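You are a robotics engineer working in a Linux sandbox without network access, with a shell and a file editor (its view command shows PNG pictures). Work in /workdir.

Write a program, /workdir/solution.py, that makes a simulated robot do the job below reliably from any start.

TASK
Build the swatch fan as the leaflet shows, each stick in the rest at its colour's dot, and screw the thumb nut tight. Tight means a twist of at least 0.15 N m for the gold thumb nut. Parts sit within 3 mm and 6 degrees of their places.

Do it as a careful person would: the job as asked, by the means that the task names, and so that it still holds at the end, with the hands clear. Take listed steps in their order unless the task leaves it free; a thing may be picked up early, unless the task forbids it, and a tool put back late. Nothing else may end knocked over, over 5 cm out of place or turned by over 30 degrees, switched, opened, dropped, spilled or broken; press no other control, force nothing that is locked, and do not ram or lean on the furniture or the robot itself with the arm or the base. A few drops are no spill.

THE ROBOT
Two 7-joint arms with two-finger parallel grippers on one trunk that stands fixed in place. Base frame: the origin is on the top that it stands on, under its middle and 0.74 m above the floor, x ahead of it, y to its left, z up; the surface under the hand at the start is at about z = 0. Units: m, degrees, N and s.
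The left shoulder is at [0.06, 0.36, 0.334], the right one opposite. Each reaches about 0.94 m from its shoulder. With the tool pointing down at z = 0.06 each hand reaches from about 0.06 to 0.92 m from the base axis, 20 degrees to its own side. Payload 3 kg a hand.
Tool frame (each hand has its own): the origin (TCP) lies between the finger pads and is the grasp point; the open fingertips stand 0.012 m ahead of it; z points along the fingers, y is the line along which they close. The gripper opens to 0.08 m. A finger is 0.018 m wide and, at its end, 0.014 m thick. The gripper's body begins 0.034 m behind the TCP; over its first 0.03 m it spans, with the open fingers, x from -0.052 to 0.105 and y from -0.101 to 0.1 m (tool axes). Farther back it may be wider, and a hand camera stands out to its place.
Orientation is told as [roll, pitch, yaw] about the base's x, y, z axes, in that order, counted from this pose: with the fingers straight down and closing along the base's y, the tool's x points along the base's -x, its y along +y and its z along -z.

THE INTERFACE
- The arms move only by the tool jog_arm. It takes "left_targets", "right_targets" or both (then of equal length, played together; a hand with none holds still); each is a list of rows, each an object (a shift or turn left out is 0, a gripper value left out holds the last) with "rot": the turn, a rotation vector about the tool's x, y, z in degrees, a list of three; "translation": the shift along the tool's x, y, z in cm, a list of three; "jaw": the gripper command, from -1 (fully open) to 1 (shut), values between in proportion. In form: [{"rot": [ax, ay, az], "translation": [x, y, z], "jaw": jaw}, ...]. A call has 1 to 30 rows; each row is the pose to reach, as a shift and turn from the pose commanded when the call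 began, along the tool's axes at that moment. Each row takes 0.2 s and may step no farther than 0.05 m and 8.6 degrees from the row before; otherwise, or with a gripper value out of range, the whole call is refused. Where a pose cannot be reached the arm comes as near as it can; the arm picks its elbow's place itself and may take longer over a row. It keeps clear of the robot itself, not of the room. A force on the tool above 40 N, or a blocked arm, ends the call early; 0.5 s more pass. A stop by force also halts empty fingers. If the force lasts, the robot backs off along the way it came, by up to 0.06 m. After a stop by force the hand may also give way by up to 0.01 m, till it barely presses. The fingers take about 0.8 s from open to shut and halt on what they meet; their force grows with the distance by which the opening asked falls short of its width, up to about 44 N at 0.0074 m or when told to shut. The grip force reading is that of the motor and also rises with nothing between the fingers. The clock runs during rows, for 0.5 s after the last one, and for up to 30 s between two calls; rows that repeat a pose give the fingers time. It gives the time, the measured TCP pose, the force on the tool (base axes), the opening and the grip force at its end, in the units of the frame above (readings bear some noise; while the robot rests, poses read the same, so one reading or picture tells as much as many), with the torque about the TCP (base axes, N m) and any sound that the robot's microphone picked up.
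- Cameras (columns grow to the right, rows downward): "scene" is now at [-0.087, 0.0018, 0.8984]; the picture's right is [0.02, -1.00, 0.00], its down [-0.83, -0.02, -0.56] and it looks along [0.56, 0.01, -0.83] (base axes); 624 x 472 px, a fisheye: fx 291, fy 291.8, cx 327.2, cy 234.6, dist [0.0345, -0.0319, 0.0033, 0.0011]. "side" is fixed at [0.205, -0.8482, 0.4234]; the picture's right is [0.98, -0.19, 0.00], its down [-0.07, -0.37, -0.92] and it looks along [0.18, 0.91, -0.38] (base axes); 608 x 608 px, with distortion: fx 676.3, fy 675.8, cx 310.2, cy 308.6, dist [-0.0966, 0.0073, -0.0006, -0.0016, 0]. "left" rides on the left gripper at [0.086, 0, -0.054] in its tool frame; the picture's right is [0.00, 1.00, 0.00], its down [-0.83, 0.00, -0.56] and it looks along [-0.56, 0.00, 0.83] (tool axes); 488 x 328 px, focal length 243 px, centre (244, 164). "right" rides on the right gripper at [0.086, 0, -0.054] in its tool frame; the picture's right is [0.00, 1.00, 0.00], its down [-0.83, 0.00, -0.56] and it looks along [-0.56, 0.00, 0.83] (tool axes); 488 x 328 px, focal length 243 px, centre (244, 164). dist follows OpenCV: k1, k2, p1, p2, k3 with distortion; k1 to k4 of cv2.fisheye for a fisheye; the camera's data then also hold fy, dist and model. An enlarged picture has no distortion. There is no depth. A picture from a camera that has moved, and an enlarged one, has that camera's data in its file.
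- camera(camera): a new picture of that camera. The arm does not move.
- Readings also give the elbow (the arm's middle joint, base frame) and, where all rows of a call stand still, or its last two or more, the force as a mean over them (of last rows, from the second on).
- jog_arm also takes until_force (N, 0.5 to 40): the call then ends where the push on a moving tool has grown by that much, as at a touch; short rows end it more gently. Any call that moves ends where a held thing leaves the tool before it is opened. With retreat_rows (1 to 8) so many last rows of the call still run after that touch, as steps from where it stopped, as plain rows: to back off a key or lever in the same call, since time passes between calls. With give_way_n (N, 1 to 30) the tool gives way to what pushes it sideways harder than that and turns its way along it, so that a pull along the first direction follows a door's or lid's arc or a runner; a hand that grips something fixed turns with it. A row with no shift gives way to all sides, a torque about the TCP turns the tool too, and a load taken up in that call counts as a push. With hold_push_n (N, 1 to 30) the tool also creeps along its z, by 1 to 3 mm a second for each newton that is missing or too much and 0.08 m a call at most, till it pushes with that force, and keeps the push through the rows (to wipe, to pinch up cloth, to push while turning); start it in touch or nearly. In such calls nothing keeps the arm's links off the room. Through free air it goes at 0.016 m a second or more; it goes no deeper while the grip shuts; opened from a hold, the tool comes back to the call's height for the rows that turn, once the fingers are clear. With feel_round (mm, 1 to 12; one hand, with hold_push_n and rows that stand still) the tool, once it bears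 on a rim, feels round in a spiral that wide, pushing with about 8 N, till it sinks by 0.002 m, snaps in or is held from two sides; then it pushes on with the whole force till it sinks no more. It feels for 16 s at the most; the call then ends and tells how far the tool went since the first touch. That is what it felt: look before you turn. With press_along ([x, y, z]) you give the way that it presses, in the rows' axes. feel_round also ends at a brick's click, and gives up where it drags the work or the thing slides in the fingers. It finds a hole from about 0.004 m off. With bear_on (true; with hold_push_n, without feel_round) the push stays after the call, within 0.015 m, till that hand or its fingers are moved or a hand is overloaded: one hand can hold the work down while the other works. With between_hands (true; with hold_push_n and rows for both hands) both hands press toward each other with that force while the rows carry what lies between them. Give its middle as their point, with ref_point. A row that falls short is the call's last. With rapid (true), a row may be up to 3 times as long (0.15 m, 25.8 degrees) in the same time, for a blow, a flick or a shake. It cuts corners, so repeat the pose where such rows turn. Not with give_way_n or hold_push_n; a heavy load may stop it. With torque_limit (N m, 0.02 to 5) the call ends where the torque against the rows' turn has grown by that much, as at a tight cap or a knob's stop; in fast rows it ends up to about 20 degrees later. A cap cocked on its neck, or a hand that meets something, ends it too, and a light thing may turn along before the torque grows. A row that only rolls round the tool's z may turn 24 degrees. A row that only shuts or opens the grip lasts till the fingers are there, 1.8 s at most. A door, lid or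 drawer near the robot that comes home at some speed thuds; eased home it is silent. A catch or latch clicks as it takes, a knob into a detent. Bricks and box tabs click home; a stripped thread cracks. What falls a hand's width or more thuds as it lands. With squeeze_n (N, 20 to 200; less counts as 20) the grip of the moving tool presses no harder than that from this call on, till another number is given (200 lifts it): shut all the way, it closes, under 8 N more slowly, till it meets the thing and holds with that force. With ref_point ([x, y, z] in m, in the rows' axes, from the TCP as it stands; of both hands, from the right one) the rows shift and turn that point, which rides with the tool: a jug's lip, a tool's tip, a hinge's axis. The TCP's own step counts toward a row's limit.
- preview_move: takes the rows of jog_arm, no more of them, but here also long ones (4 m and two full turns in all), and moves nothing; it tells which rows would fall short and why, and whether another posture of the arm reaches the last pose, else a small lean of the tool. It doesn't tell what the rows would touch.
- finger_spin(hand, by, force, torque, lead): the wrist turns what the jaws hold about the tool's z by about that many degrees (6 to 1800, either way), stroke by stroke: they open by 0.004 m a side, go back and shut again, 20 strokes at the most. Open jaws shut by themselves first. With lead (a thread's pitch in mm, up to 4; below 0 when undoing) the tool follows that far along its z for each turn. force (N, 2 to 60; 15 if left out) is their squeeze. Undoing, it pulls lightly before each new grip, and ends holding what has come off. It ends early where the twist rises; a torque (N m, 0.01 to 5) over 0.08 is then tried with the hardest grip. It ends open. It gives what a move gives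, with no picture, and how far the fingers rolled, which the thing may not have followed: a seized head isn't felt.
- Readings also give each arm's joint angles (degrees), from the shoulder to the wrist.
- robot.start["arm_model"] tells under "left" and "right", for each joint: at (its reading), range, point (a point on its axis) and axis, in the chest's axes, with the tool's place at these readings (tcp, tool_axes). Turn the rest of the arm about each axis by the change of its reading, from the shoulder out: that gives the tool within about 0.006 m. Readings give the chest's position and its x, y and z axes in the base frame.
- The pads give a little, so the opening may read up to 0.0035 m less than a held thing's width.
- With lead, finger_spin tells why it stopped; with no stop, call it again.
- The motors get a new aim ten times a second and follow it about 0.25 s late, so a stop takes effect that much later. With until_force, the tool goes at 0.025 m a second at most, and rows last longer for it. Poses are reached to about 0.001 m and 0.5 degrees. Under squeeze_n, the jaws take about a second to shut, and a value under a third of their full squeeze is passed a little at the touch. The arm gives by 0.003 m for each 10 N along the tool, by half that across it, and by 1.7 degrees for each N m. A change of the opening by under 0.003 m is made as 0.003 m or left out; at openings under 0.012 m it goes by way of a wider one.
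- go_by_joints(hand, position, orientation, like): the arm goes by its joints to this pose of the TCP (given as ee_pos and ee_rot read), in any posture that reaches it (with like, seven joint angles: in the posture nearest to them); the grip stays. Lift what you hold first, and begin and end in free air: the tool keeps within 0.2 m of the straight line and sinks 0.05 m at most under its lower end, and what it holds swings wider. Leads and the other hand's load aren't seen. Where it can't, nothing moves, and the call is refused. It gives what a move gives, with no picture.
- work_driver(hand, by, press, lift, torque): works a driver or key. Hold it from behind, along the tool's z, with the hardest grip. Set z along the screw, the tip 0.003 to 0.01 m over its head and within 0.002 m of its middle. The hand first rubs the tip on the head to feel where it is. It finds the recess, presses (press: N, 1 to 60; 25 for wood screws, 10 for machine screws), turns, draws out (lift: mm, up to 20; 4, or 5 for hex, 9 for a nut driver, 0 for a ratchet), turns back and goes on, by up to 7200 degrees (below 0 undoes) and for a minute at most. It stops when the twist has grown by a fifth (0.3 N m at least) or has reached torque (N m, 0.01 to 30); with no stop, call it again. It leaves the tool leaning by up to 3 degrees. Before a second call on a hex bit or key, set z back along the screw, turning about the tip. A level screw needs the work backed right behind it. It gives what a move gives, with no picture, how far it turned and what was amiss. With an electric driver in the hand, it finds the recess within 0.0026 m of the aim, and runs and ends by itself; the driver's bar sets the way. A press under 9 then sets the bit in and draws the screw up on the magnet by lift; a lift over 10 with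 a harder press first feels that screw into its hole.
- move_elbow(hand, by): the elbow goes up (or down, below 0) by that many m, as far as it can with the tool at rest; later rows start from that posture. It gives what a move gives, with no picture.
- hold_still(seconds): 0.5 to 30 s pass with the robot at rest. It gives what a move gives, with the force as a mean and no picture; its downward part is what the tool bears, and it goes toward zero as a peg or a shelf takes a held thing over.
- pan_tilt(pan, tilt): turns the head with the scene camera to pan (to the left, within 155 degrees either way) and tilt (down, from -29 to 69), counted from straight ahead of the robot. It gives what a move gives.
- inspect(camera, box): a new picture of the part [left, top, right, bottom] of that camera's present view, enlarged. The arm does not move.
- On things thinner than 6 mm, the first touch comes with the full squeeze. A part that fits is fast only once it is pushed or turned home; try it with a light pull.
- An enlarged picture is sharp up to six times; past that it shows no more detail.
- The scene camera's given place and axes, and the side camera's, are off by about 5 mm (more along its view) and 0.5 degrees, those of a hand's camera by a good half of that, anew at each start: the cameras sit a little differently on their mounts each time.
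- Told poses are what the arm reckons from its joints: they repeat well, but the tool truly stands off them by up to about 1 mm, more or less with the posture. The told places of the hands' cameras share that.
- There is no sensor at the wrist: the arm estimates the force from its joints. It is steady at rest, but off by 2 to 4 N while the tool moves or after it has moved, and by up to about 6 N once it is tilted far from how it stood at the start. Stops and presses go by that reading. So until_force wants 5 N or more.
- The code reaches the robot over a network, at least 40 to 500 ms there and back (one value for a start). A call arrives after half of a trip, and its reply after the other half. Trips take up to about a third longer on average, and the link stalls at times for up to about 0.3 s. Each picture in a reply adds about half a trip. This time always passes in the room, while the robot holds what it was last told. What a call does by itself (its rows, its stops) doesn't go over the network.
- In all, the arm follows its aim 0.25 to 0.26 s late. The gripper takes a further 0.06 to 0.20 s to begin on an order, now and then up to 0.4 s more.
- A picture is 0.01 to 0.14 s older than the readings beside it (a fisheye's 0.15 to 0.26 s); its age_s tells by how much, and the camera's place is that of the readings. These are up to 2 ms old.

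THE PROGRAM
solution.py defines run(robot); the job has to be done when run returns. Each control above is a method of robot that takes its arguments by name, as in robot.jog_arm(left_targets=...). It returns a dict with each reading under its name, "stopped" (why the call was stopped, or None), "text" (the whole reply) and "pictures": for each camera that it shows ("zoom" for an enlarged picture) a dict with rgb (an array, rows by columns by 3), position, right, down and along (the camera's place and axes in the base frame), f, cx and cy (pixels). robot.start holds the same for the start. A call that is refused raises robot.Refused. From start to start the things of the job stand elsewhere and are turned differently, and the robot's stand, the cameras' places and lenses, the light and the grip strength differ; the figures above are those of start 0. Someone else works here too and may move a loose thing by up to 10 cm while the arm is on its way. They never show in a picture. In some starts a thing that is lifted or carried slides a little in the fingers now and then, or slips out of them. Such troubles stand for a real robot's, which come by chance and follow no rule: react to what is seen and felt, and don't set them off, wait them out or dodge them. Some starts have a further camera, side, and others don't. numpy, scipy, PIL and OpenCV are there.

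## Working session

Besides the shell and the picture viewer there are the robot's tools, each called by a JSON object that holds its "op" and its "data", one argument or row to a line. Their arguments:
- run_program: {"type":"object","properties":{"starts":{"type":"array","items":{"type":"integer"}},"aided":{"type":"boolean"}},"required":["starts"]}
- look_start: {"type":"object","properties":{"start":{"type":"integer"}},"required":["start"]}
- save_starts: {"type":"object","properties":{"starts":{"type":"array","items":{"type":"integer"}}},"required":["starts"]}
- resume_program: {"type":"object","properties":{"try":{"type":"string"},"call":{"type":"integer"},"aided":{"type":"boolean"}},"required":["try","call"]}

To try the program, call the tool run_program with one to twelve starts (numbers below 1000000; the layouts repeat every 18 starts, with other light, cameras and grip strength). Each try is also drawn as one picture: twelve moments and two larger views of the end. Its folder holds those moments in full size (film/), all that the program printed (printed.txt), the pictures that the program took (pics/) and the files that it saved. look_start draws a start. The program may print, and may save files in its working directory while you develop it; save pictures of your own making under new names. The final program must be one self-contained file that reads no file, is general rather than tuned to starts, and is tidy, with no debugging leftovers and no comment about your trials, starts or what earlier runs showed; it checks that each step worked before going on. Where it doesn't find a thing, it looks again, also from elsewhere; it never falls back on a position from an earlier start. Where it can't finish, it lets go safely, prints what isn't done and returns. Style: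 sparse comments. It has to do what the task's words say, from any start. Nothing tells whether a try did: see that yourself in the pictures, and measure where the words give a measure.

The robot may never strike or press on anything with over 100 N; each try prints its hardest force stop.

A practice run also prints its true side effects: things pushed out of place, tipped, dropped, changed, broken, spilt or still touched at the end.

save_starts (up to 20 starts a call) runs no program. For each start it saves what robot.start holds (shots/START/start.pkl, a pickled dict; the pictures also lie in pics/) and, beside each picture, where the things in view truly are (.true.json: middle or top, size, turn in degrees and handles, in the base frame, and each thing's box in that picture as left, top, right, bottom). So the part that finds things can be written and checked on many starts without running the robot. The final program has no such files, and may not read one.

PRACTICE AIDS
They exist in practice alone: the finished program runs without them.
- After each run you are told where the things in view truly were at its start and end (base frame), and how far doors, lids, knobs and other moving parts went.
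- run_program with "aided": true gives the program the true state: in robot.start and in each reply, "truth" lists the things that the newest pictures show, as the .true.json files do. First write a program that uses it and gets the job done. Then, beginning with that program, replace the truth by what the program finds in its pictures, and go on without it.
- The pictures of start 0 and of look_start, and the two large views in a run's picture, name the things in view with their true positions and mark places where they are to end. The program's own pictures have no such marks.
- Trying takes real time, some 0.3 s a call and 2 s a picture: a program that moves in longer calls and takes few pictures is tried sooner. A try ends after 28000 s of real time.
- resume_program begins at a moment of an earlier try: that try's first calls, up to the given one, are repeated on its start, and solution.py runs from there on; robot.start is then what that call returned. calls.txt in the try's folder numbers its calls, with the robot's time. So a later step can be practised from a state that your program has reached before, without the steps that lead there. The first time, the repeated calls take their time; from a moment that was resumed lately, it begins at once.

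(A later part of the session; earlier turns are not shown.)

```bash
cd /workdir && cat p3_job.py
```

```text
# ---------------------------------------------------------------- the job

TABLE = (60, -600), (430, 600)
STICK_TOP, NUT_TOP = 20.0, 22.0
NUT_DOWN = COLLAR_TOP + 7 * THICK + NUT_HIGH
NUT_START = NUT_DOWN + 6
NUT_HOLD = pose(0, 0, 1)
OUTLOOK = 170.0
HELD_STICK = STICK[(STICK[:, 0] < 56) | (STICK[:, 0] > 79)]
LEANS = 0, 12, 22, 30
PITCH = 1.0
TIGHT = 0.18  # N m, the 0.15 asked for and a margin for the reading


def stick_hold(lean):
    """The hand's pose relative to a stick, with the fingertips 8 mm under its top."""
    return pose(70, 0, FINGER * np.cos(np.radians(lean)) + 9 * np.sin(np.radians(lean)) - 8, 0, lean)


def levelled(T):
    x, y, z, yaw, pitch, _ = parts_of(T)
    return pose(x, y, z, yaw, pitch if abs(pitch) > 4 else 0)


def in_seat(stand, stick, index):
    marks = np.array([[0, 0, 0], [88, 0, 0]])
    return (np.abs(carry(inv(stand @ seat(index)) @ stick, marks) - marks) < [[2, 2, 3], [2, 5, 2.5]]).all()


def camera_correction(views, stands, covered):
    """How a hand's camera truly sits, from views of the stand at different turns of the hand."""
    model = stand_edges(covered)
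    traces = [Trace(view, model, T, 1.5) for view, T in zip(views, stands)]
    weight = np.where(model[:, 5] == CHROMA, 1.0, 0.3)
    doubt = np.array([5, 5, 5, 0.35, 0.35, 0.35])

    def unpack(values):
        return pose(*values[:6] * doubt), pose(values[6], values[7], 0, values[8])

    def misses(values):
        correction, stand = unpack(values)
        return np.concatenate([t.residuals(stand, t.view.told @ correction) * weight[t.used] for t in traces])

    values = np.r_[np.zeros(6), parts_of(stands[-1])[[0, 1, 3]]]
    values = least_squares(lambda v: np.r_[misses(v), v[:6]], values).x
    values = least_squares(lambda v: np.r_[soften(misses(v), 0.5), v[:6]], values).x
    return *unpack(values), np.percentile(np.abs(misses(values)), 80)


class Job:
    def __init__(self, robot):
        self.robot = robot
        self.arms = [Arm(robot, 'left'), Arm(robot, 'right')]
        self.places, self.homes = {}, {}
        self.seated = 0
        self.holder = self.load = self.held = self.hold = None
        self.tried = Counter()

    # ------------------------------------------------------------ looking

    def notice(self, view):
        """Notes the rough places of the things in a view that aren't known yet."""
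        found = {**find_sticks(view, *TABLE, THICK), **find_sticks(view, *TABLE, STICK_TOP)}
        found.update(nut=find_nut(view, *TABLE, NUT_TOP), stand=find_stand(view, self.seated, *TABLE))
        for name, T in found.items():
            if T is not None:
                x, y, _, yaw = parts_of(T)[:4]
                self.places.setdefault(name, pose(x, y, 0 if name == 'stand' else STICK_TOP, yaw))

    def locate(self, name):
        """The place of a thing. If unknown, it is sought with the head's camera and then with the hands'."""
        if name not in self.places:
            for arm in self.arms:
                arm.park()
            self.robot.pan_tilt(pan=0, tilt=66)
            for box in ([257, 180, 397, 320], [150, 180, 290, 320], [364, 180, 504, 320], [150, 130, 504, 340]):
                self.notice(View(self.robot.inspect(camera='scene', box=box)['pictures']['zoom']))
        for yaw, y in product((0, 180), (0, 200, 400, -200, -400)):
            if name in self.places:
                break
            outlook = pose(300, y, 200, yaw)
            arm = min(self.arms, key=lambda arm: arm.effort(outlook))
            self.bring(arm, outlook)
            self.notice(arm.look())
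        if name not in self.places:
            raise Trouble(f'the {name} was not found')
        return self.places[name]

    def note(self, name, T):
        if T is None:
            self.places.pop(name, None)
            raise Trouble(f'the {name} is not where it was')
        self.places[name] = T
        return T

    def see_stand(self, view):
        T = track_stand(view, self.places['stand'], self.seated, (8, 8, 5, 3, 0, 0))
        T = self.note('stand', find_stand(view, self.seated, *TABLE) if T is None else T)
        self.places['stand'] = pose(*parts_of(T)[:2], 0, parts_of(T)[3])
        return T

    def see_post(self, arm):
        guess = carry(self.places['stand'], [0, 0, POST_TOP])
        tip, clarity = find_post_tip(arm.look(guess), guess)
        if clarity < 0.3:
            raise Trouble('the post is not where it was')
        self.places['stand'][:2, 3] = tip[:2]

    def see_stick(self, view, colour):
        T = track_stick(view, self.places[colour], (5, 4, 3, 3, 3, 0), (8, 4, 2, 1))
        if T is None or stick_colour(view, T) != colour:
            T = {**find_sticks(view, *TABLE, THICK), **find_sticks(view, *TABLE, STICK_TOP)}.get(colour)
        return self.note(colour, T)

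    def see_held_stick(self, view):
        """Measures how the stick lies in the fingers."""
        T = track_stick(view, view.hand @ self.held, (3, 1, 2, 2, 4, 0), (4, 2, 1), HELD_STICK)
        if T is None:
            T = track_stick(view, view.hand @ self.held, (8, 1, 10, 3, 10, 0), (12, 8, 4, 2, 1), HELD_STICK)
        if T is None:
            raise Trouble('the stick is not seen in the fingers')
        self.held = inv(view.hand) @ T
        x, _, z, yaw, lean, _ = parts_of(inv(self.held))
        if not (66 < x < 74.5 and z < 14 and abs(yaw) < 5 and -5 < lean < 33):
            raise Trouble('the stick has slid in the fingers')
        return T

    def see_nut(self, *views):
        return self.note('nut', track_nut(views, self.places['nut'], (3, 3, 3, 0, 0, 0), (4, 2)))

    def calibrate(self, arm):
        if arm.calibrated:
            return
        views, stands = [], []
        for yaw, height, ahead in ((0, 215, -20), (-70, 175, -25), (0, 175, -60), (70, 175, -25)):
            middle = carry(self.locate('stand'), [50, 0, 0])
            self.bring(arm, pose(*middle[:2], height, yaw - 20 * arm.side) @ pose(ahead))
            views.append(arm.look())
            stands.append(self.see_stand(views[-1]))
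        correction, stand, miss = camera_correction(views, stands, self.seated)
        if miss > 0.8:
            raise Trouble(f'the views of the {arm.name} camera disagree')
        arm.correction, arm.calibrated, self.places['stand'] = correction, True, stand

    # ------------------------------------------------------------ handling

    def bring(self, arm, goal, posture=None):
        """Takes a hand to a pose over the table, with the other hand out of the way."""
        for other in self.arms:
            if other is not arm:
                other.park()
        if arm.parked:
            arm.travel(arm.gate)
        arm.rise(HOVER)
        arm.travel(goal, posture)

    def approach(self, arm, goal, look, height=HOVER):
        """Hovers over goal() and looks, till the goal stays where it is."""
        for _ in range(4):
            planned = goal()
            self.bring(arm, at_height(planned, height), arm.chain.easiest(planned)[1])
            look()
            if max(apart(at_height(planned, 0), at_height(goal(), 0))) < 15:
                return
        raise Trouble('the goal did not stay in place')

    def choose(self, name, options):
        """The option of least effort; those that were tried on this part count as harder."""
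        choice = min(options, key=lambda option: options[option] + self.tried[name, option])
        self.tried[name, choice] += 1
        return choice

    def pinch(self, arm, name, hold, width):
        """Shuts the fingers on a part and lifts it."""
        opening = arm.opening
        held = inv(arm.pose) @ self.places[name]
        arm.grip(0)
        if abs(arm.opening - width) > 2.5:
            arm.grip(opening)
            raise Trouble(f'the fingers did not close on the {name}')
        held[1, 3] = 0
        self.holder, self.load, self.held, self.hold = arm, name, held, hold
        self.homes.setdefault(name, self.places[name])
        arm.go(at_height(arm.aim, arm.aim[2, 3] + 40), 6)

    def release(self, opening):
        arm, self.holder = self.holder, None
        self.places[self.load] = arm.pose @ self.held
        arm.grip(opening)

    def put_back(self):
        """Lays the held part where it first was, or a stick in the slot of an earlier one."""
        arm = self.holder
        names = ['nut'] if self.load == 'nut' else ORDER[self.seated::-1]
        home = min((levelled(self.homes[name]) for name in names), key=lambda T: round(arm.effort(T @ self.hold) / 4))
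        goal = home @ self.hold
        self.bring(arm, at_height(goal, HOVER), arm.chain.easiest(goal)[1])
        arm.go(at_height(goal, goal[2, 3] + 30), 10, until_force=7)
        arm.move(goal, 2, until_force=6)
        self.release(arm.opening + 8)
        self.places[self.load] = home
        arm.rise(HOVER, 8)

    def recover(self):
        """Gets clear after a failed step, with empty hands."""
        if self.holder:
            self.holder.grip(0)
            if self.holder.opening < 2:
                self.release(20)
                del self.places[self.load]
        for arm in self.arms:
            if arm.shut and arm is not self.holder:
                arm.grip(arm.opening + 10)
            arm.rise(HOVER, 5)
        if self.holder:
            self.put_back()

    # ------------------------------------------------------------ sticks

    def take_stick(self, index):
        colour = ORDER[index]
        ends = levelled(self.locate(colour)), self.locate('stand') @ seat(index)
        arm, lean = self.choose(colour, {(arm, lean): sum(arm.effort(T @ stick_hold(lean)) for T in ends) + lean / 40
                                         for arm in self.arms for lean in LEANS})
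        self.calibrate(arm)

        def grasp():
            return levelled(self.places[colour]) @ stick_hold(lean)

        arm.grip(20)
        self.approach(arm, grasp, lambda: self.see_stick(arm.look(), colour))
        planned = grasp()
        arm.go(at_height(planned, planned[2, 3] + 30))
        self.see_stick(arm.look(), colour)
        if max(apart(planned, grasp())) > 10:
            raise Trouble(f'the {colour} stick has moved')
        arm.move(grasp(), 3, until_force=7)
        self.see_stick(arm.look(), colour)
        if (np.abs(parts_of(inv(grasp()) @ arm.pose)[:4]) > [4, 3.5, 6.5, 5]).any():
            raise Trouble(f'the fingers did not get round the {colour} stick')
        self.pinch(arm, colour, stick_hold(lean), WIDTH - 1)

    def seat_stick(self, index):
        arm, low = self.holder, seat(index)[2, 3]

        def over(z):
            return self.places['stand'] @ at_height(seat(index), z) @ inv(self.held)

        def look():
            view = arm.look()
            self.see_held_stick(view)
            self.see_stand(view)

        def off_post():
            eye = self.see_held_stick(arm.look())[:3, 3] - self.places['stand'][:3, 3]
            return np.hypot(*eye[:2]), eye[2] - THICK

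        self.see_held_stick(arm.look())
        self.approach(arm, lambda: over(low), look)
        above = POST_TOP + THICK + 4
        for _ in range(4):
            planned = over(above)
            arm.go(at_height(planned, planned[2, 3] + 6) @ pose(0, 16), 10, 2)
            look()
            if max(apart(planned, over(above))) > 10:
                raise Trouble('the stand has moved')
            self.see_post(arm)
            arm.settle_on(over(above))
            if off_post()[0] > 1.3:
                continue
            arm.move(over(POST_TOP - 2), 1, until_force=6)
            aside, height = off_post()
            if aside < 1.8 and height < POST_TOP - 2:
                break
            arm.rise(over(above)[2, 3] + 3, 2)
        else:
            raise Trouble('the eye did not go over the post')
        arm.move(over(low), 1.5, until_force=6)
        if not in_seat(self.places['stand'], self.see_held_stick(arm.look()), index):
            raise Trouble('the stick did not go down into its rest')
        self.release(15)

    def check_stick(self, arm, index):
        goal = self.places['stand'] @ seat(index) @ self.hold
        arm.rise(goal[2, 3] + 45, 5)
        for height, yaw in ((45, 0), (80, 0), (70, 20), (70, -20)):
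            arm.move(at_height(goal, goal[2, 3] + height) @ pose(yaw=yaw))
            view = arm.look()
            stand = track_stand(view, self.places['stand'], index + 1, (4, 4, 3, 2, 0, 0))
            stand = self.places['stand'] if stand is None else stand
            T = track_stick(view, stand @ seat(index), (2, 2, 2, 2, 2, 0), (3, 2, 1))
            if T is not None and stick_colour(view, T) == ORDER[index] and in_seat(stand, T, index):
                return
        raise Trouble('the stick is not in its rest')

    def add_stick(self, index):
        self.take_stick(index)
        arm = self.holder
        self.seat_stick(index)
        self.check_stick(arm, index)
        self.seated += 1

    # ------------------------------------------------------------ nut

    def take_nut(self):
        nut = self.locate('nut')
        rails = parts_of(min((self.homes[name] for name in ORDER), key=lambda T: apart(T, nut)[0]))[3]
        setting = {arm: self.plan_setting(arm)[0] for arm in self.arms}
        arm, turn = self.choose('nut', {
            (arm, turn): arm.effort(pose(*nut[:3, 3], rails + turn)) + setting[arm] + (1.5 if turn % 180 else 0)
            for arm in self.arms for turn in range(0, 360, 45)})
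        self.calibrate(arm)
        hold = pose(yaw=rails + turn) @ NUT_HOLD

        def grasp():
            return self.places['nut'] @ hold

        def close_up():
            return arm.look(self.places['nut'][:3, 3], 4)

        arm.grip(36)
        self.approach(arm, grasp, lambda: self.note('nut', find_nut(arm.look(), *TABLE, NUT_TOP)))
        high = close_up()
        self.see_nut(high)
        arm.go(grasp() @ pose(z=25), 8)
        self.see_nut(high, close_up())
        arm.move(grasp(), 2, until_force=7)
        self.see_nut(close_up())
        if (np.abs(parts_of(inv(grasp()) @ arm.pose)[:3]) > [2.5, 4, 5]).any():
            raise Trouble('the fingers did not get round the nut')
        self.pinch(arm, 'nut', hold, NUT_WIDE - 1)

    def see_held_nut(self):
        arm = self.holder
        guess = pose(*(arm.pose @ self.held)[:3, 3], parts_of(arm.pose)[3])
        view = arm.look(guess[:3, 3], 4)
        T = track_nut([view], guess, (3, 0.5, 1, 0, 0, 0), (4, 2))
        if T is None:
            raise Trouble('the nut is not seen in the fingers')
        self.held = inv(view.hand) @ T
        return T

    def plan_setting(self, arm):
        """The effort and the yaw of the easiest hand pose over the post."""
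        post = self.places['stand'][:2, 3]
        return min((round(arm.effort(pose(*post, NUT_DOWN, yaw) @ pose(7)), 1), abs(yaw), yaw)
                   for yaw in range(-180, 180, 30))[::2]

    def set_nut(self):
        """Sets the held nut on the post, down to where the thread begins."""
        arm = self.holder
        self.see_held_nut()
        yaw = self.plan_setting(arm)[1]

        def over(z):
            return pose(*self.places['stand'][:2, 3], z, yaw) @ pose(-self.held[0, 3], 0, -self.held[2, 3])

        self.approach(arm, lambda: over(NUT_DOWN), lambda: self.see_stand(arm.look()), OUTLOOK)
        for _ in range(3):
            arm.go(over(83) @ pose(14), 8, 2)
            self.see_held_nut()
            self.see_post(arm)
            arm.settle_on(over(POST_TOP + NUT_HIGH + 4))
            arm.move(over(NUT_START - 1), 0.7, until_force=6)
            if arm.pose[2, 3] > over(NUT_START + 2)[2, 3]:
                arm.roll(-30, 2, 3)
                arm.move(over(NUT_START - 1), 1.5, until_force=6)
            nut = self.see_held_nut()[:3, 3] - self.places['stand'][:3, 3]
            if np.hypot(*nut[:2]) < 2.5 and nut[2] < NUT_START + 2:
                self.release(34)
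                arm.rise(HOVER, 8)
                return
            arm.rise(over(83)[2, 3], 3)
        raise Trouble('the nut did not go over the post')

    def plan_strokes(self, arm):
        """The effort, first yaw and sweep of the longest free clockwise stroke over the post."""
        T = pose(*self.places['stand'][:2, 3], NUT_DOWN, -100 * arm.side)
        strain, joints = arm.chain.easiest(T)
        yaws = arm.side * (np.arange(arm.chain.low[6] + 25, arm.chain.high[6] - 25, 10) - joints[6])
        free = [yaw for yaw in yaws if crowding(T @ pose(yaw=yaw)) < 1]
        strokes = [(first, sweep) for first in free for sweep in range(60, 201, 10)
                   if sum(first - sweep - 1 < yaw <= first for yaw in free) > sweep / 10]
        if not strokes:
            return np.inf, 0, 0
        first, sweep = min(strokes, key=lambda s: abs(s[0] - s[1] / 2 - yaws.mean()) / 20 - s[1])
        return strain + 400 / sweep, first - 100 * arm.side, sweep

    def see_nut_on_post(self, *views):
        """The height of the nut's top."""
        for z in (self.places['nut'][2, 3], NUT_START, NUT_DOWN, POST_TOP + NUT_HIGH):
            T = track_nut(views, pose(*self.places['stand'][:2, 3], z), (0.6, 0.6, 2, 0, 0, 0), (3, 2))
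            if T is not None:
                break
        return self.note('nut', T)[2, 3]

    def drive_nut(self):
        """Runs the nut down in long strokes and tightens it in short ones."""
        plans = {arm: self.plan_strokes(arm) for arm in self.arms}
        arm = self.choose('strokes', {arm: plans[arm][0] + 0.5 * arm.parked for arm in self.arms})
        _, yaw, sweep = plans[arm]
        if not sweep:
            raise Trouble('there is no room to turn the nut')
        self.calibrate(arm)

        def over(z):
            return pose(*self.places['stand'][:2, 3], z, yaw)

        def close_up():
            return arm.look(self.places['nut'][:3, 3], 4)

        arm.grip(34)
        self.approach(arm, lambda: over(NUT_DOWN), lambda: self.see_stand(arm.look()), OUTLOOK)
        arm.go(over(88), 8)
        views = [close_up()]
        arm.roll(-sweep)
        self.see_nut_on_post(*views, close_up())
        self.places['stand'][:2, 3] = self.places['nut'][:2, 3]
        arm.roll(sweep, step=20)
        top, snug, twists = self.places['nut'][2, 3], False, []
        for stroke in range(70):
            arm.go(over(max(top, NUT_DOWN) + 1.5), 3)
            arm.grip(0, squeeze_n=35)
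            if abs(arm.opening - NUT_WIDE + 1) > 2.5:
                raise Trouble('the fingers did not close on the nut')
            # The knurl grips best at one angle in every 30 degrees, so short strokes differ in length.
            turn = 30 + 13 * stroke % 30 if snug else sweep
            free = arm.roll(-turn, turn / 360 * PITCH, settle=0, **({} if snug else {'torque_limit': 0.3}))
            loaded = arm.twist
            arm.grip(34)
            twists.append(loaded - arm.twist)
            arm.roll((yaw - parts_of(arm.aim)[3] + 20) % 360 - 20, step=20)
            if not snug or twists[-1] >= TIGHT:
                top = self.see_nut_on_post(close_up())
            down = top < NUT_DOWN + 1
            snug = down and (snug or not free or twists[-1] > 0.07)
            if sum(twist >= TIGHT for twist in twists) >= 2:
                if not down:
                    raise Trouble('the nut is tight before it is down')
                arm.rise(HOVER, 8)
                return
        raise Trouble('the nut did not get tight')

    def add_nut(self):
        if np.linalg.norm((self.locate('nut') - self.locate('stand'))[:2, 3]) > 12:
            self.take_nut()
            self.set_nut()
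        self.drive_nut()

    # ------------------------------------------------------------ all of it

    def persist(self, part, step, *args):
        for _ in range(8):
            try:
                return step(*args)
            except (Trouble, self.robot.Refused) as trouble:
                print(f'{part}: {trouble}')
            with suppress(Trouble, self.robot.Refused):
                self.recover()
        raise Trouble(f'the {part} is not in place, nor what comes after it')

    def work(self):
        for arm in self.arms:
            arm.rise(HIGH)
            arm.move(arm.rest, 35)
        try:
            for index, colour in enumerate(ORDER):
                self.persist(f'{colour} stick', self.add_stick, index)
            self.persist('nut', self.add_nut)
            print('The fan is built and the nut is tight.')
        except Trouble as trouble:
            print(f'Not done: {trouble}.')
        for arm in self.arms:
            with suppress(Trouble, self.robot.Refused):
                arm.park()


def run(robot):
    Job(robot).work()
```

```bash
cd /workdir; cat dev.py; cat errs.py; cat sheet.py; cat vl.py; ls runs
```

```text
# ================================================================ dev harness
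import pickle, traceback
np.set_printoptions(precision=2, suppress=True, linewidth=170)
LOG = []
ARM_MODEL = {'left': {'at': [25.87, 15.21, 4.44, 101.84, -1.31, 63.01, 30.79], 'range': [[-164.0, 164.0], [-99.0, 99.0], [-164.0, 164.0], [6.0, 174.0], [-164.0, 164.0], [-33.0, 179.0], [-209.0, 119.0]], 'point': [[0.06, 0.36, 0.0], [0.06, 0.36, 0.0], [0.1346, 0.3238, 0.305], [0.2032, 0.2834, 0.2834], [0.5304, 0.091, 0.1825], [0.5304, 0.091, 0.1825], [0.606, 0.046, 0.0755]], 'axis': [[0.0, 0.0, -1.0], [0.4363, 0.8998, 0.0], [-0.2361, 0.1145, -0.965], [0.5023, 0.8645, -0.0203], [-0.7657, 0.4556, 0.454], [0.5113, 0.8594, 0.0001], [0.0002, -0.0002, 1.0]], 'slides': [False, False, False, False, False, False, False], 'tcp': [0.606, 0.046, -0.0245], 'tool_axes': [[-1.0, -0.0006, 0.0002], [-0.0006, 1.0, 0.0002], [-0.0002, 0.0002, -1.0]]}, 'right': {'at': [-1.0, -40.21, -1.16, 156.46, -0.99, 63.82, -1.47], 'range': [[-164.0, 164.0], [-99.0, 99.0], [-164.0, 164.0], [6.0, 174.0], [-164.0, 164.0], [-33.0, 179.0], [-209.0, 119.0]], 'point': [[0.06, -0.36, 0.0], [0.06, -0.36, 0.0], [-0.144, -0.3564, 0.2414], [-0.081, -0.3592, 0.2946], [0.2997, -0.3705, 0.1987], [0.2997, -0.3705, 0.1987], [0.3875, -0.373, 0.0916]], 'axis': [[0.0, 0.0, 1.0], [0.0174, 0.9998, 0.0], [-0.6454, 0.0113, 0.7637], [0.0329, 0.9994, 0.0131], [0.8965, -0.0237, -0.4424], [0.0253, 0.9997, -0.0024], [-0.0014, -0.0023, -1.0]], 'slides': [False, False, False, False, False, False, False], 'tcp': [0.3874, -0.3732, -0.0084], 'tool_axes': [[-1.0, -0.0004, 0.0014], [-0.0004, 1.0, -0.0023], [-0.0014, -0.0023, -1.0]]}}
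class Spy:
    def __init__(s, r): s._r = r; s.start = {'arm_model': ARM_MODEL, **r.start}; s.Refused = r.Refused; s.n = 0
    def __getattr__(s, name):
        f = getattr(s._r, name)
        def call(**kw):
            s.n += 1
            try: r = f(**kw)
            except s.Refused as e:
                print('  #', s.n, name, 'REFUSED', str(e)[:200]); raise
            s.last = r
            h = kw.get('hand') or next((k[:-8] for k in kw if k.endswith('_targets')), None)
            if h and (VERBOSE and name!='go_by_joints' or r['stopped'] or name == 'finger_spin'):
                print('  #', s.n, name, h, r['t'], r[h+'_ee_pos'], r[h+'_ee_rot'], r[h+'_joint angles'] if name=='go_by_joints' else '', 'F', r[h+'_force'], r[h+'_opening'], r[h+'_grasp_force'], (r['stopped'] or '')[:150])
            if name == 'finger_spin' or 'sound' in r['text'].lower() or 'heard' in r['text'].lower(): print('     TEXT', ' | '.join(l for l in r['text'].split('\n') if not l.startswith(('left_','right_','chest','head','t:')))[:600])
            return r
        return call
VERBOSE = False
def trace(owner, name, show):
    f = owner[name] if isinstance(owner, dict) else getattr(owner, name)
    def g(*a, **k):
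        r = f(*a, **k); show(r, *a); return r
    owner.__setitem__(name, g) if isinstance(owner, dict) else setattr(owner, name, g)
P = lambda T: None if T is None else parts_of(T)
def keep(view, tag, **k):
    LOG.append(dict(tag=tag, n=SPY.n, told=view.told, camera=view.camera, f=view.f, middle=view.middle, rgb=cv2.imencode('.png', view.rgb.astype(np.uint8))[1] if tag in ('look', 'notice') else None, hand=getattr(view,'hand',None), last_row=view.last_row, **k))
trace(Job, 'see_stand', lambda r, j, v, *a: (print('   stand', SPY.n, P(r)[:4]), keep(v, 'stand', T=r, seated=j.seated)))
trace(Job, 'see_stick', lambda r, j, v, *a: (print('   stick', SPY.n, P(r)[:5]), keep(v, 'stick', T=r)))
trace(Job, 'see_held_stick', lambda r, j, v, *a: (print('   held', SPY.n, P(inv(j.held))[:5], 'eye', r[:3, 3] - j.places.get('stand', np.eye(4))[:3, 3]), keep(v, 'held', T=r)))
trace(globals(), 'find_post_tip', lambda r, v, g: (print('   tip', SPY.n, r[0] - g, round(r[1], 2)), keep(v, 'tip', guess=g, r=r)))
trace(globals(), 'camera_correction', lambda r, *a: print('   calib', P(r[0]), P(r[1])[:4], r[2]))
trace(globals(), 'in_seat', lambda r, S, T, i: print('   in_seat', SPY.n, r, (carry(inv(S @ seat(i)) @ T, [[0, 0, 0], [88, 0, 0]]) - [[0, 0, 0], [88, 0, 0]]).ravel()))
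trace(Job, 'notice', lambda r, j, v: (print('   notice', SPY.n, {k: P(T)[[0, 1, 3]].round().astype(int).tolist() for k, T in j.places.items()}), keep(v, 'notice')))
trace(Job, 'choose', lambda r, j, n, o: print('CHOOSE', n, *((r[0].name, r[1]) if isinstance(r, tuple) else (r.name,)), {(k[0].name[0] + str(k[1]) if isinstance(k, tuple) else k.name): round(float(v), 1) for k, v in o.items() if v < 20}))
trace(Job, 'plan_strokes', lambda r, j, a: print('   strokes', a.name, round(r[0], 1), r[1:]))
trace(Job, 'see_nut', lambda r, j, *v: print('   nut', SPY.n, P(r)[:3], 'in hand', P(inv(v[-1].hand) @ r)[:3]))
trace(Job, 'see_held_nut', lambda r, j: print('   held nut', SPY.n, P(j.held)[:3], r[:3, 3] - j.places['stand'][:3, 3]))
trace(Job, 'pinch', lambda r, j, a, *k: print('   pinch', SPY.n, a.opening, SPY.last[a.name + '_grasp_force']))
trace(Job, 'see_nut_on_post', lambda r, j, *v: print('   nut on post', SPY.n, j.places['nut'][:3, 3] - j.places['stand'][:3, 3]))
trace(Arm, 'arrived', lambda r, a, reply, goal: r or a.stopped or print('  # SHORT', SPY.n, a.name, P(goal), P(a.pose), a.joints))
trace(Arm, 'swing', lambda r, a, T, q: r and np.abs(a.joints - q).max() > 12 and print('  # POSTURE', SPY.n, a.name, q.round(), a.joints.round()))
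_grip = Arm.grip
def grip(a, opening, **k):
    t = a.twist; _grip(a, opening, **k)
    if opening == 34: print('   twist', SPY.n, round(t - a.twist, 2))
Arm.grip = grip
trace(Arm, 'look', lambda v, a, *r: keep(v, 'look'))
_run = run
def run(robot):
    global SPY
    SPY = Spy(robot)
    try: _run(SPY)
    except Exception: print(traceback.format_exc())
    print('END t', SPY.last.get('t'), 'calls', SPY.n)
    pickle.dump(LOG, open('log.pkl', 'wb'))
import sys,re,glob,numpy as np
# eye-post error at the 'above' look and after insertion
for f in sys.argv[1:]:
    L=open(f'runs/{f}/printed.txt').read().split('\n'); out=[]; who=''
    for i,l in enumerate(L):
        if l.startswith('CHOOSE'): who=' '.join(l.split()[1:4])
        if l.startswith('   tip') and L[i+1].startswith('   held ') and 'eye' in L[i+1]:
            e=np.array(L[i+1].split('eye [')[1].strip(']').split(),float); out.append(f'{who}:{np.hypot(*e[:2]):.1f}')
    print(f,out)
import pickle,sys,numpy as np,cv2
run,out=sys.argv[1],sys.argv[2]; cols=int(sys.argv[3]); sel=sys.argv[4:]
from vl import load
L=load(run)
def want(e):
    for s in sel:
        if s==e['tag']: return True
        if s[0].isdigit():
            a,*b=s.split('-'); b=b[0] if b else a
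            if int(a)<=e['n']<=int(b): return True
seen=set();ims=[]
for e in sorted(L,key=lambda e:(e['n'],e['tag']=='look')):
    if want(e) and e['n'] not in seen:
        seen.add(e['n']); im=cv2.resize(e['rgb'],(488,328)).copy(); cv2.putText(im,f"{e['n']} {e['tag']}",(5,20),0,.6,(255,255,0),2); ims.append(im)
while len(ims)%cols: ims.append(0*ims[0])
cv2.imwrite(out,np.vstack([np.hstack(ims[i:i+cols]) for i in range(0,len(ims),cols)])[...,::-1])
import pickle,numpy as np
from solution import *
def mk(e):
    t=e['told']; v=View(dict(right=t[:3,0],down=t[:3,1],along=t[:3,2],position=t[:3,3]/1000,f=e['f'],cx=e['middle'][0]+.5,cy=e['middle'][1]+.5,rgb=e['rgb']))
    v.camera=e['camera']; v.hand=e['hand']; v.last_row=e['last_row']; return v
def load(run):
    L=pickle.load(open(f'runs/{run}/log.pkl','rb')); ims={}
    for e in L:
        if e['rgb'] is not None:
            if e['rgb'].ndim<3: e['rgb']=cv2.imdecode(e['rgb'],1)
            ims[e['n']]=e['rgb']
    for e in L:
        if e['rgb'] is None: e['rgb']=ims[max(n for n in ims if n<=e['n'])]
    return L
def looks(run): return {e['n']:mk(e) for e in load(run) if e['tag'] in ('look','notice')}
def draw(v,model,T,reach=1,scale=2):
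    im=cv2.resize(v.rgb.astype(np.uint8),None,fx=scale,fy=scale).copy(); t=Trace(v,model,T,reach); ok=t.matched(T,.5)
    for p,q,o in zip(v.project(carry(T,t.points)),t.found,ok):
        cv2.circle(im,tuple(int(x) for x in (p+.5)*scale),2,(0,255,0) if o else (255,0,0),-1)
    return im[...,::-1]
np.set_printoptions(precision=2,suppress=True,linewidth=170)
002_start0
003_start0
004_start3
005_start3
006_start11
006_start13
006_start4
007_start3
008_start3
009_start3
010_start3
011_start3
012_start3
013_start3
014_start3
015_start3
016_start3
017_start3
018_start0
018_start14
018_start6
019_start14
020_start6
021_start14
021_start15
021_start5
021_start7
```

```bash
cd /workdir && sed -n 1,200p runs/021_start7/printed.txt | cut -c1-220
```

```text
   notice 8 {'teal': [258, -193, 0], 'orange': [259, -108, 0], 'blue': [259, -150, 0], 'nut': [312, -236, 0], 'stand': [329, 105, -166]}
   notice 9 {'teal': [258, -193, 0], 'orange': [259, -108, 0], 'blue': [259, -150, 0], 'nut': [312, -236, 0], 'stand': [329, 105, -166], 'yellow': [270, 300, 1], 'red': [268, 384, 1], 'green': [266, 425, 1], 'purple': [2
   notice 10 {'teal': [258, -193, 0], 'orange': [259, -108, 0], 'blue': [259, -150, 0], 'nut': [312, -236, 0], 'stand': [329, 105, -166], 'yellow': [270, 300, 1], 'red': [268, 384, 1], 'green': [266, 425, 1], 'purple': [
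   notice 11 {'teal': [258, -193, 0], 'orange': [259, -108, 0], 'blue': [259, -150, 0], 'nut': [312, -236, 0], 'stand': [329, 105, -166], 'yellow': [270, 300, 1], 'red': [268, 384, 1], 'green': [266, 425, 1], 'purple': [
CHOOSE purple left 22 {'l0': 19.6, 'l12': 5.1, 'l22': 0.9, 'l30': 0.9, 'r0': 4.6, 'r12': 5.1, 'r22': 5.0}
   stand 15 [ 320.79  116.6     2.69 -165.88]
   stand 17 [ 324.26  118.42    3.16 -165.83]
   stand 20 [ 321.64  116.88    2.72 -165.82]
   stand 23 [ 321.41  112.63    2.72 -166.01]
   calib [-0.2   0.07  3.9   0.35 -0.14 -0.17] [ 324.12  114.63    0.   -166.29] 0.23518947335027487
   stick 27 [258.84 347.25  21.69   0.81   1.81]
   stick 29 [258.29 347.38  21.03   0.81   0.74]
   stick 31 [258.25 347.33  20.34   0.76   0.25]
   pinch 33 10.3 24.3
   held 34 [70.34  0.43  7.05  0.29 21.53] eye [-66.02 232.04  60.85]
  # POSTURE 36 left [ 30.   0.  -2. 153.  -8.  47. -11.] [ 17.   1.  10. 153.  -8.  47. -10.]
   held 38 [70.33  0.32  7.01  0.27 21.44] eye [ -0.31  -0.82 107.8 ]
   stand 38 [ 324.76  114.8     0.98 -166.37]
   held 40 [70.32  0.35  7.    0.31 21.41] eye [15.49 -1.73 68.78]
   stand 40 [ 324.64  115.32    0.78 -166.3 ]
   tip 41 [0.1 0.2 0. ] 0.68
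   held 44 [70.35  0.35  6.97  0.33 21.47] eye [ 0.18 -1.53 63.74]
   held 46 [70.32  0.34  7.01  0.34 21.4 ] eye [16.49 -1.66 68.98]
   stand 46 [ 324.74  115.2     0.79 -166.32]
   tip 47 [0.1 0.2 0. ] 0.68
   held 50 [70.34  0.32  7.01  0.34 21.41] eye [ 0.13 -1.42 63.47]
   held 52 [70.32  0.35  7.02  0.38 21.4 ] eye [16.22 -1.83 69.87]
   stand 52 [ 324.71  115.21    1.08 -166.3 ]
   tip 53 [0.  0.2 0. ] 0.65
   held 56 [70.34  0.34  7.    0.37 21.42] eye [ 0.26 -1.44 63.47]
   held 58 [70.33  0.36  7.02  0.4  21.44] eye [16.3  -1.62 69.72]
   stand 58 [ 324.81  115.27    0.88 -166.3 ]
   tip 59 [-0.1  0.1  0. ] 0.68
   held 62 [70.37  0.35  6.92  0.4  21.52] eye [-0.22 -1.48 63.86]
purple stick: the eye did not go over the post
  # 68 jog_arm left 109.3 [0.3285, 0.3481, 0.0277] [0.1, 21.8, 0.6]  F [0.8, 0.5, 2.6] 0.0103 24.2 stopped in row 17 (left hand): the force on the tool changed by as much as was asked; the commanded pose now lies on the 
CHOOSE purple left 30 {'l12': 7.6, 'l22': 1.7, 'l30': 0.9, 'r0': 4.3, 'r12': 4.8, 'r22': 4.6, 'r30': 19.2}
   stick 73 [258.65 347.3   22.38   0.16   2.8 ]
   stick 75 [258.41 347.37  21.27   0.15   0.98]
   stick 77 [258.3  347.51  20.76   0.12   0.38]
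   pinch 79 10.3 24.0
   held 80 [70.75  0.48  7.76  0.35 29.62] eye [-67.05 231.96  59.95]
   held 84 [70.79  0.33  8.98  0.37 29.82] eye [  0.02  -1.19 105.85]
   stand 84 [ 324.67  114.74    1.14 -166.37]
   held 86 [70.78  0.32  9.    0.34 29.82] eye [15.59 -1.88 69.13]
   stand 86 [ 324.41  115.21    1.11 -166.23]
   tip 87 [0.1 0.1 0. ] 0.66
   held 90 [70.8   0.32  8.98  0.37 29.84] eye [-0.03 -1.55 63.53]
   held 92 [70.78  0.31  9.02  0.35 29.81] eye [15.27 -1.87 69.82]
   stand 92 [ 324.33  115.22    1.17 -166.24]
   tip 93 [0.2 0.1 0. ] 0.69
   held 96 [70.8   0.31  8.97  0.37 29.84] eye [ 0.39 -1.34 63.74]
   held 98 [70.78  0.31  8.99  0.37 29.81] eye [15.89 -1.66 69.35]
   stand 98 [ 324.49  115.15    1.12 -166.24]
   tip 99 [0.2 0.2 0. ] 0.69
   held 102 [70.79  0.31  9.01  0.38 29.79] eye [ 0.14 -1.56 63.87]
   held 104 [70.77  0.31  9.02  0.37 29.78] eye [16.02 -1.37 69.75]
   stand 104 [ 324.55  115.4     1.05 -166.24]
   tip 105 [0.2 0.1 0. ] 0.65
   held 110 [70.79  0.32  8.98  0.39 29.81] eye [-0.52 -1.54 64.06]
purple stick: the eye did not go over the post
  # 116 jog_arm left 184.3 [0.3284, 0.3484, 0.0297] [0.0, 30.2, 0.5]  F [-0.1, -0.5, 1.7] 0.0103 24.3 stopped in row 16 (left hand): the force on the tool changed by as much as was asked; the commanded pose now lies on t
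CHOOSE purple left 30 {'l12': 7.6, 'l22': 1.7, 'l30': 0.9, 'r0': 4.3, 'r12': 4.8, 'r22': 4.7, 'r30': 19.1}
   stick 121 [258.03 347.56  21.12   0.1    1.28]
   stick 123 [257.95 347.43  20.81   0.18   0.57]
   stick 125 [257.78 347.73  20.47   0.15   0.47]
   pinch 127 10.3 24.1
   held 128 [70.49  0.46  7.34  0.29 29.71] eye [-67.17 231.69  60.27]
   held 132 [70.49  0.3   7.35  0.18 29.62] eye [ -0.54  -1.58 107.13]
   stand 132 [ 324.61  114.51    1.22 -166.37]
   held 134 [70.51  0.31  7.3   0.2  29.67] eye [16.09 -1.5  69.22]
   stand 134 [ 324.46  115.13    1.14 -166.24]
   tip 135 [ 0.2 -0.   0. ] 0.71
   held 138 [70.54  0.31  7.24  0.22 29.73] eye [ 0.23 -1.81 63.81]
   held 140 [70.51  0.31  7.3   0.23 29.67] eye [15.87 -1.21 69.63]
   stand 140 [ 324.52  115.23    1.15 -166.26]
   tip 141 [0.1 0.2 0. ] 0.68
   held 144 [70.52  0.32  7.29  0.26 29.67] eye [ 0.06 -1.79 63.54]
   held 146 [70.52  0.36  7.3   0.31 29.69] eye [15.89 -1.65 69.59]
   stand 146 [ 324.58  114.98    1.14 -166.25]
   tip 147 [0.1 0.1 0. ] 0.7
   held 150 [70.52  0.36  7.3   0.33 29.66] eye [ 0.05 -1.26 63.24]
   held 152 [70.15  0.3   7.1   0.29 26.97] eye [ 0.01 -1.03 58.55]
   held 155 [70.1   0.33  7.13  0.33 26.88] eye [15.4  -1.63 69.98]
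   stand 155 [ 324.56  115.48    1.3  -166.25]
   tip 156 [0.2 0.1 0. ] 0.68
   held 161 [70.12  0.3   7.11  0.32 26.91] eye [-0.01 -1.26 63.56]
   held 163 [70.11  0.3   7.11  0.31 26.9 ] eye [-0.22 -0.98 54.57]
   held 165 [70.05  0.31  7.31  0.3  26.61] eye [-0.08 -0.96 27.4 ]
   in_seat 165 True [ 0.96 -0.05  0.4   0.96  0.11 -0.07]
   in_seat 169 True [ 0.39  0.02  0.51  0.36  0.39 -1.68]
CHOOSE blue left 0 {'l0': 0.0, 'l12': 0.8, 'l22': 1.3, 'l30': 1.6, 'r0': 2.1, 'r12': 0.5, 'r22': 1.0, 'r30': 15.3}
   stick 173 [ 249.06 -138.4    20.38   -0.39    0.69]
   stick 175 [ 248.67 -138.61   20.45   -0.4     0.45]
   stick 177 [ 248.57 -138.65   20.27   -0.41    0.14]
   pinch 179 10.3 24.0
   held 180 [70.8   0.25  4.29  0.49  0.1 ] eye [ -76.92 -254.04   60.44]
   held 184 [70.87  0.26  6.59  0.43  0.79] eye [ -0.29  -1.35 107.1 ]
   stand 184 [ 325.14  115.      0.19 -166.33]
   held 186 [70.86  0.24  6.58  0.42  0.81] eye [13.8  -7.96 69.36]
   stand 186 [ 325.11  115.25    0.15 -166.33]
   tip 187 [0.3 0.1 0. ] 0.51
   held 190 [70.85  0.27  6.6   0.41  0.78] eye [-0.1  -1.4  63.59]
   held 192 [70.86  0.25  6.59  0.41  0.77] eye [13.92 -8.19 70.01]
   stand 192 [ 324.96  115.22    0.17 -166.33]
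   tip 193 [ 0.3 -0.   0. ] 0.53
   held 196 [70.85  0.26  6.6   0.41  0.78] eye [-0.14 -1.49 63.99]
   held 198 [70.86  0.25  6.59  0.43  0.81] eye [13.77 -8.49 69.67]
   stand 198 [ 325.03  115.16    0.26 -166.31]
   tip 199 [0.3 0.1 0. ] 0.54
   held 202 [70.87  0.28  6.58  0.43  0.76] eye [-0.3  -1.11 63.54]
   held 204 [70.93  0.24  6.42  0.33  0.09] eye [-0.41 -0.74 55.42]
   held 206 [71.    0.32  6.35  0.3  -0.22] eye [-0.17 -0.64 30.4 ]
   in_seat 206 True [ 0.65  0.13  0.4   0.65  0.33 -0.04]
   in_seat 210 True [ 0.27  0.2   0.8   0.26  0.4  -0.32]
CHOOSE teal left 0 {'l0': 0.5, 'l12': 1.4, 'l22': 2.2, 'l30': 2.5, 'r0': 6.4, 'r12': 1.2, 'r22': 3.0, 'r30': 4.7}
   stick 215 [ 249.04 -180.57   20.65   -0.34    0.97]
   stick 217 [ 248.59 -180.63   20.51   -0.43    0.35]
   stick 219 [ 248.65 -180.72   20.1    -0.39    0.17]
   pinch 221 10.3 24.1
   held 222 [70.33  0.25  4.62  0.35  0.1 ] eye [ -76.82 -296.4    59.71]
   held 226 [70.38  0.27  4.56  0.39  0.07] eye [ -0.71  -0.77 110.51]
   stand 226 [ 325.01  114.8    -0.13 -166.27]
   held 228 [70.33  0.25  4.62  0.39  0.1 ] eye [  9.08 -13.47  70.02]
   stand 228 [ 325.28  114.94    0.22 -166.26]
   tip 229 [ 0.3 -0.1  0. ] 0.54
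   held 232 [70.32  0.23  4.63  0.34  0.13] eye [-0.43 -1.77 63.77]
   held 234 [70.34  0.24  4.6   0.38  0.09] eye [  9.23 -14.    70.36]
   stand 234 [ 325.33  114.81   -0.01 -166.26]
   tip 235 [ 0.3 -0.1  0. ] 0.53
   held 238 [70.32  0.24  4.62  0.35  0.15] eye [-1.18 -1.65 63.85]
   held 240 [70.34  0.24  4.61  0.38  0.13] eye [  9.05 -13.58  70.01]
   stand 240 [ 324.99  114.65   -0.02 -166.24]
   tip 241 [ 0.4 -0.1  0. ] 0.58
   held 248 [70.33  0.27  4.61  0.39  0.13] eye [-0.7  -1.61 64.59]
   held 250 [70.33  0.23  4.59  0.39  0.12] eye [  9.22 -13.33  70.22]
   stand 250 [ 325.18  114.76    0.11 -166.25]
   tip 251 [ 0.3 -0.1  0. ] 0.59
   held 254 [70.32  0.24  4.61  0.36  0.17] eye [-0.51 -1.6  63.54]
teal stick: the eye did not go over the post
CHOOSE teal left 12 {'l0': 0.5, 'l12': 1.4, 'l22': 2.2, 'l30': 2.5, 'r0': 6.8, 'r12': 1.4, 'r22': 3.0, 'r30': 4.8}
   stick 265 [ 248.83 -181.     22.29   -0.65    2.  ]
   stick 267 [ 248.68 -181.05   20.96   -0.7     0.77]
   stick 269 [ 248.51 -180.9    20.57   -0.69    0.37]
   pinch 271 10.3 24.2
   held 272 [70.53  0.2   6.37  0.39 11.62] eye [ -77.15 -295.58   60.33]
   held 276 [70.8   0.23  9.67  0.44 12.72] eye [ -1.06  -1.1  103.81]
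   stand 276 [ 324.93  114.75    0.31 -166.25]
   held 278 [70.82  0.23  9.65  0.49 12.83] eye [  8.73 -13.61  69.13]
   stand 278 [ 324.67  114.96    0.28 -166.25]
   tip 279 [ 0.4 -0.2  0. ] 0.71
   held 282 [70.82  0.27  9.65  0.54 12.79] eye [-0.49 -1.12 63.88]
   held 284 [70.56  0.19  9.66  0.51 11.49] eye [-0.66 -0.63 56.38]
  # 285 jog_arm left 455.2 [0.2711, 0.0711, 0.0449] [0.0, 11.6, -140.7]  F [1.6, 0.6, -1.1] 0.0101 24.3 stopped in row 16 (left hand): the force on the tool changed by as much as was asked; the commanded pose now lies on
   held 286 [69.86  0.17  9.13  0.3   4.91] eye [-0.28 -0.34 43.72]
   in_seat 286 False [ 0.44  0.09 10.72 -0.15  0.5   0.57]
teal stick: the stick did not go down into its rest
  # 292 jog_arm left 473.1 [0.3189, -0.1811, 0.0328] [-0.1, 12.2, -0.7]  F [1.4, -1.9, 1.4] 0.0101 24.1 stopped in row 14 (left hand): the force on the tool changed by as much as was asked; the commanded pose now lies on
CHOOSE teal right 12 {'l0': 0.5, 'l12': 1.4, 'l22': 2.2, 'l30': 2.5, 'r0': 6.8, 'r12': 1.4, 'r22': 3.0, 'r30': 4.8}
   stand 302 [ 327.64  115.49   -2.6  -165.91]
   stand 306 [ 326.69  112.55   -2.51 -165.75]
   stand 309 [ 328.1   115.99   -2.87 -165.88]
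   stand 311 [ 324.87  117.67   -2.66 -165.85]
   calib [-0.17 -2.33 -4.26  0.17 -0.   -0.22] [ 325.07  114.57    0.   -165.98] 0.16901905198083406
   stick 315 [ 249.1  -180.52   21.96   -0.7     1.75]
   stick 317 [ 248.82 -180.35   20.49   -0.69    0.74]
   stick 319 [ 248.76 -180.34   19.87   -0.72    0.29]
   pinch 321 10.3 23.9
   held 322 [70.02  0.18  6.59  0.02 11.72] eye [ -76.33 -294.79   59.33]
   held 326 [70.03  0.03  6.55 -0.1  11.72] eye [  0.6   -1.06 107.79]
   stand 326 [ 325.13  114.52   -0.11 -165.89]
   held 328 [69.99  0.02  6.58 -0.08 11.7 ] eye [ 10.17 -13.27  69.57]
   stand 328 [ 325.13  114.88   -0.09 -165.89]
   tip 329 [ 0.3 -0.2  0. ] 0.66
   held 332 [69.99  0.04  6.6  -0.08 11.69] eye [ 0.66 -0.19 63.87]
   held 334 [69.98  0.06  6.61 -0.11 11.59] eye [ 0.79 -0.26 54.99]
   held 336 [69.99  0.19  6.55 -0.13 11.43] eye [ 0.52 -0.61 33.44]
   in_seat 336 True [-0.02  0.8   0.44 -0.02  0.58  0.07]
   in_seat 340 True [-0.05  0.64  0.59 -0.06  0.63 -0.68]
CHOOSE green left 30 {'l12': 9.1, 'l22': 4.6, 'l30': 4.5}
  # POSTURE 350 left [ -4.  -2.  -7. 157.  -7.  55.  -5.] [  8.  -2. -19. 157.  -7.  55.  -5.]
   stick 351 [257.18 430.6   20.88   0.88   1.26]
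   stick 353 [256.89 430.97  20.88   0.82   0.66]
   stick 355 [256.92 431.03  20.53   0.76   0.41]
   pinch 357 10.3 23.9
   held 358 [70.2   0.47  7.67  0.47 29.61] eye [-68.93 315.05  59.79]
   held 362 [70.36  0.3   8.79  0.36 30.4 ] eye [ -1.53  -0.48 104.82]
   stand 362 [ 324.68  114.29    0.37 -166.16]
   held 364 [70.39  0.3   8.77  0.38 30.46] eye [  2.67 -16.19  69.77]
   stand 364 [ 324.9   114.11    0.62 -166.17]
   tip 365 [ 0.5 -0.3  0. ] 0.83
   held 368 [70.4   0.25  8.73  0.3  30.47] eye [-1.55 -0.89 63.69]
   held 370 [70.38  0.29  8.78  0.38 30.45] eye [  2.32 -15.86  69.76]
   stand 370 [ 325.1   114.14    0.42 -166.2 ]
   tip 371 [ 0.5 -0.4  0. ] 0.88
   held 374 [70.38  0.24  8.76  0.29 30.44] eye [-0.98 -0.53 63.29]
   held 376 [70.36  0.23  8.85  0.28 30.28] eye [-0.86 -0.52 55.3 ]
  # 377 jog_arm left 617.2 [0.2578, 0.0974, 0.0462] [-0.1, 30.3, -165.8]  F [1.0, 1.5, -1.4] 0.0103 24.3 stopped in row 14 (left hand): the force on the tool changed by as much as was asked; the commanded pose now lies o
   held 378 [69.88  0.32  8.77  0.41 27.31] eye [-0.92 -0.23 40.42]
   in_seat 378 False [ 0.95 -0.    4.42  0.84  0.03 -0.08]
```

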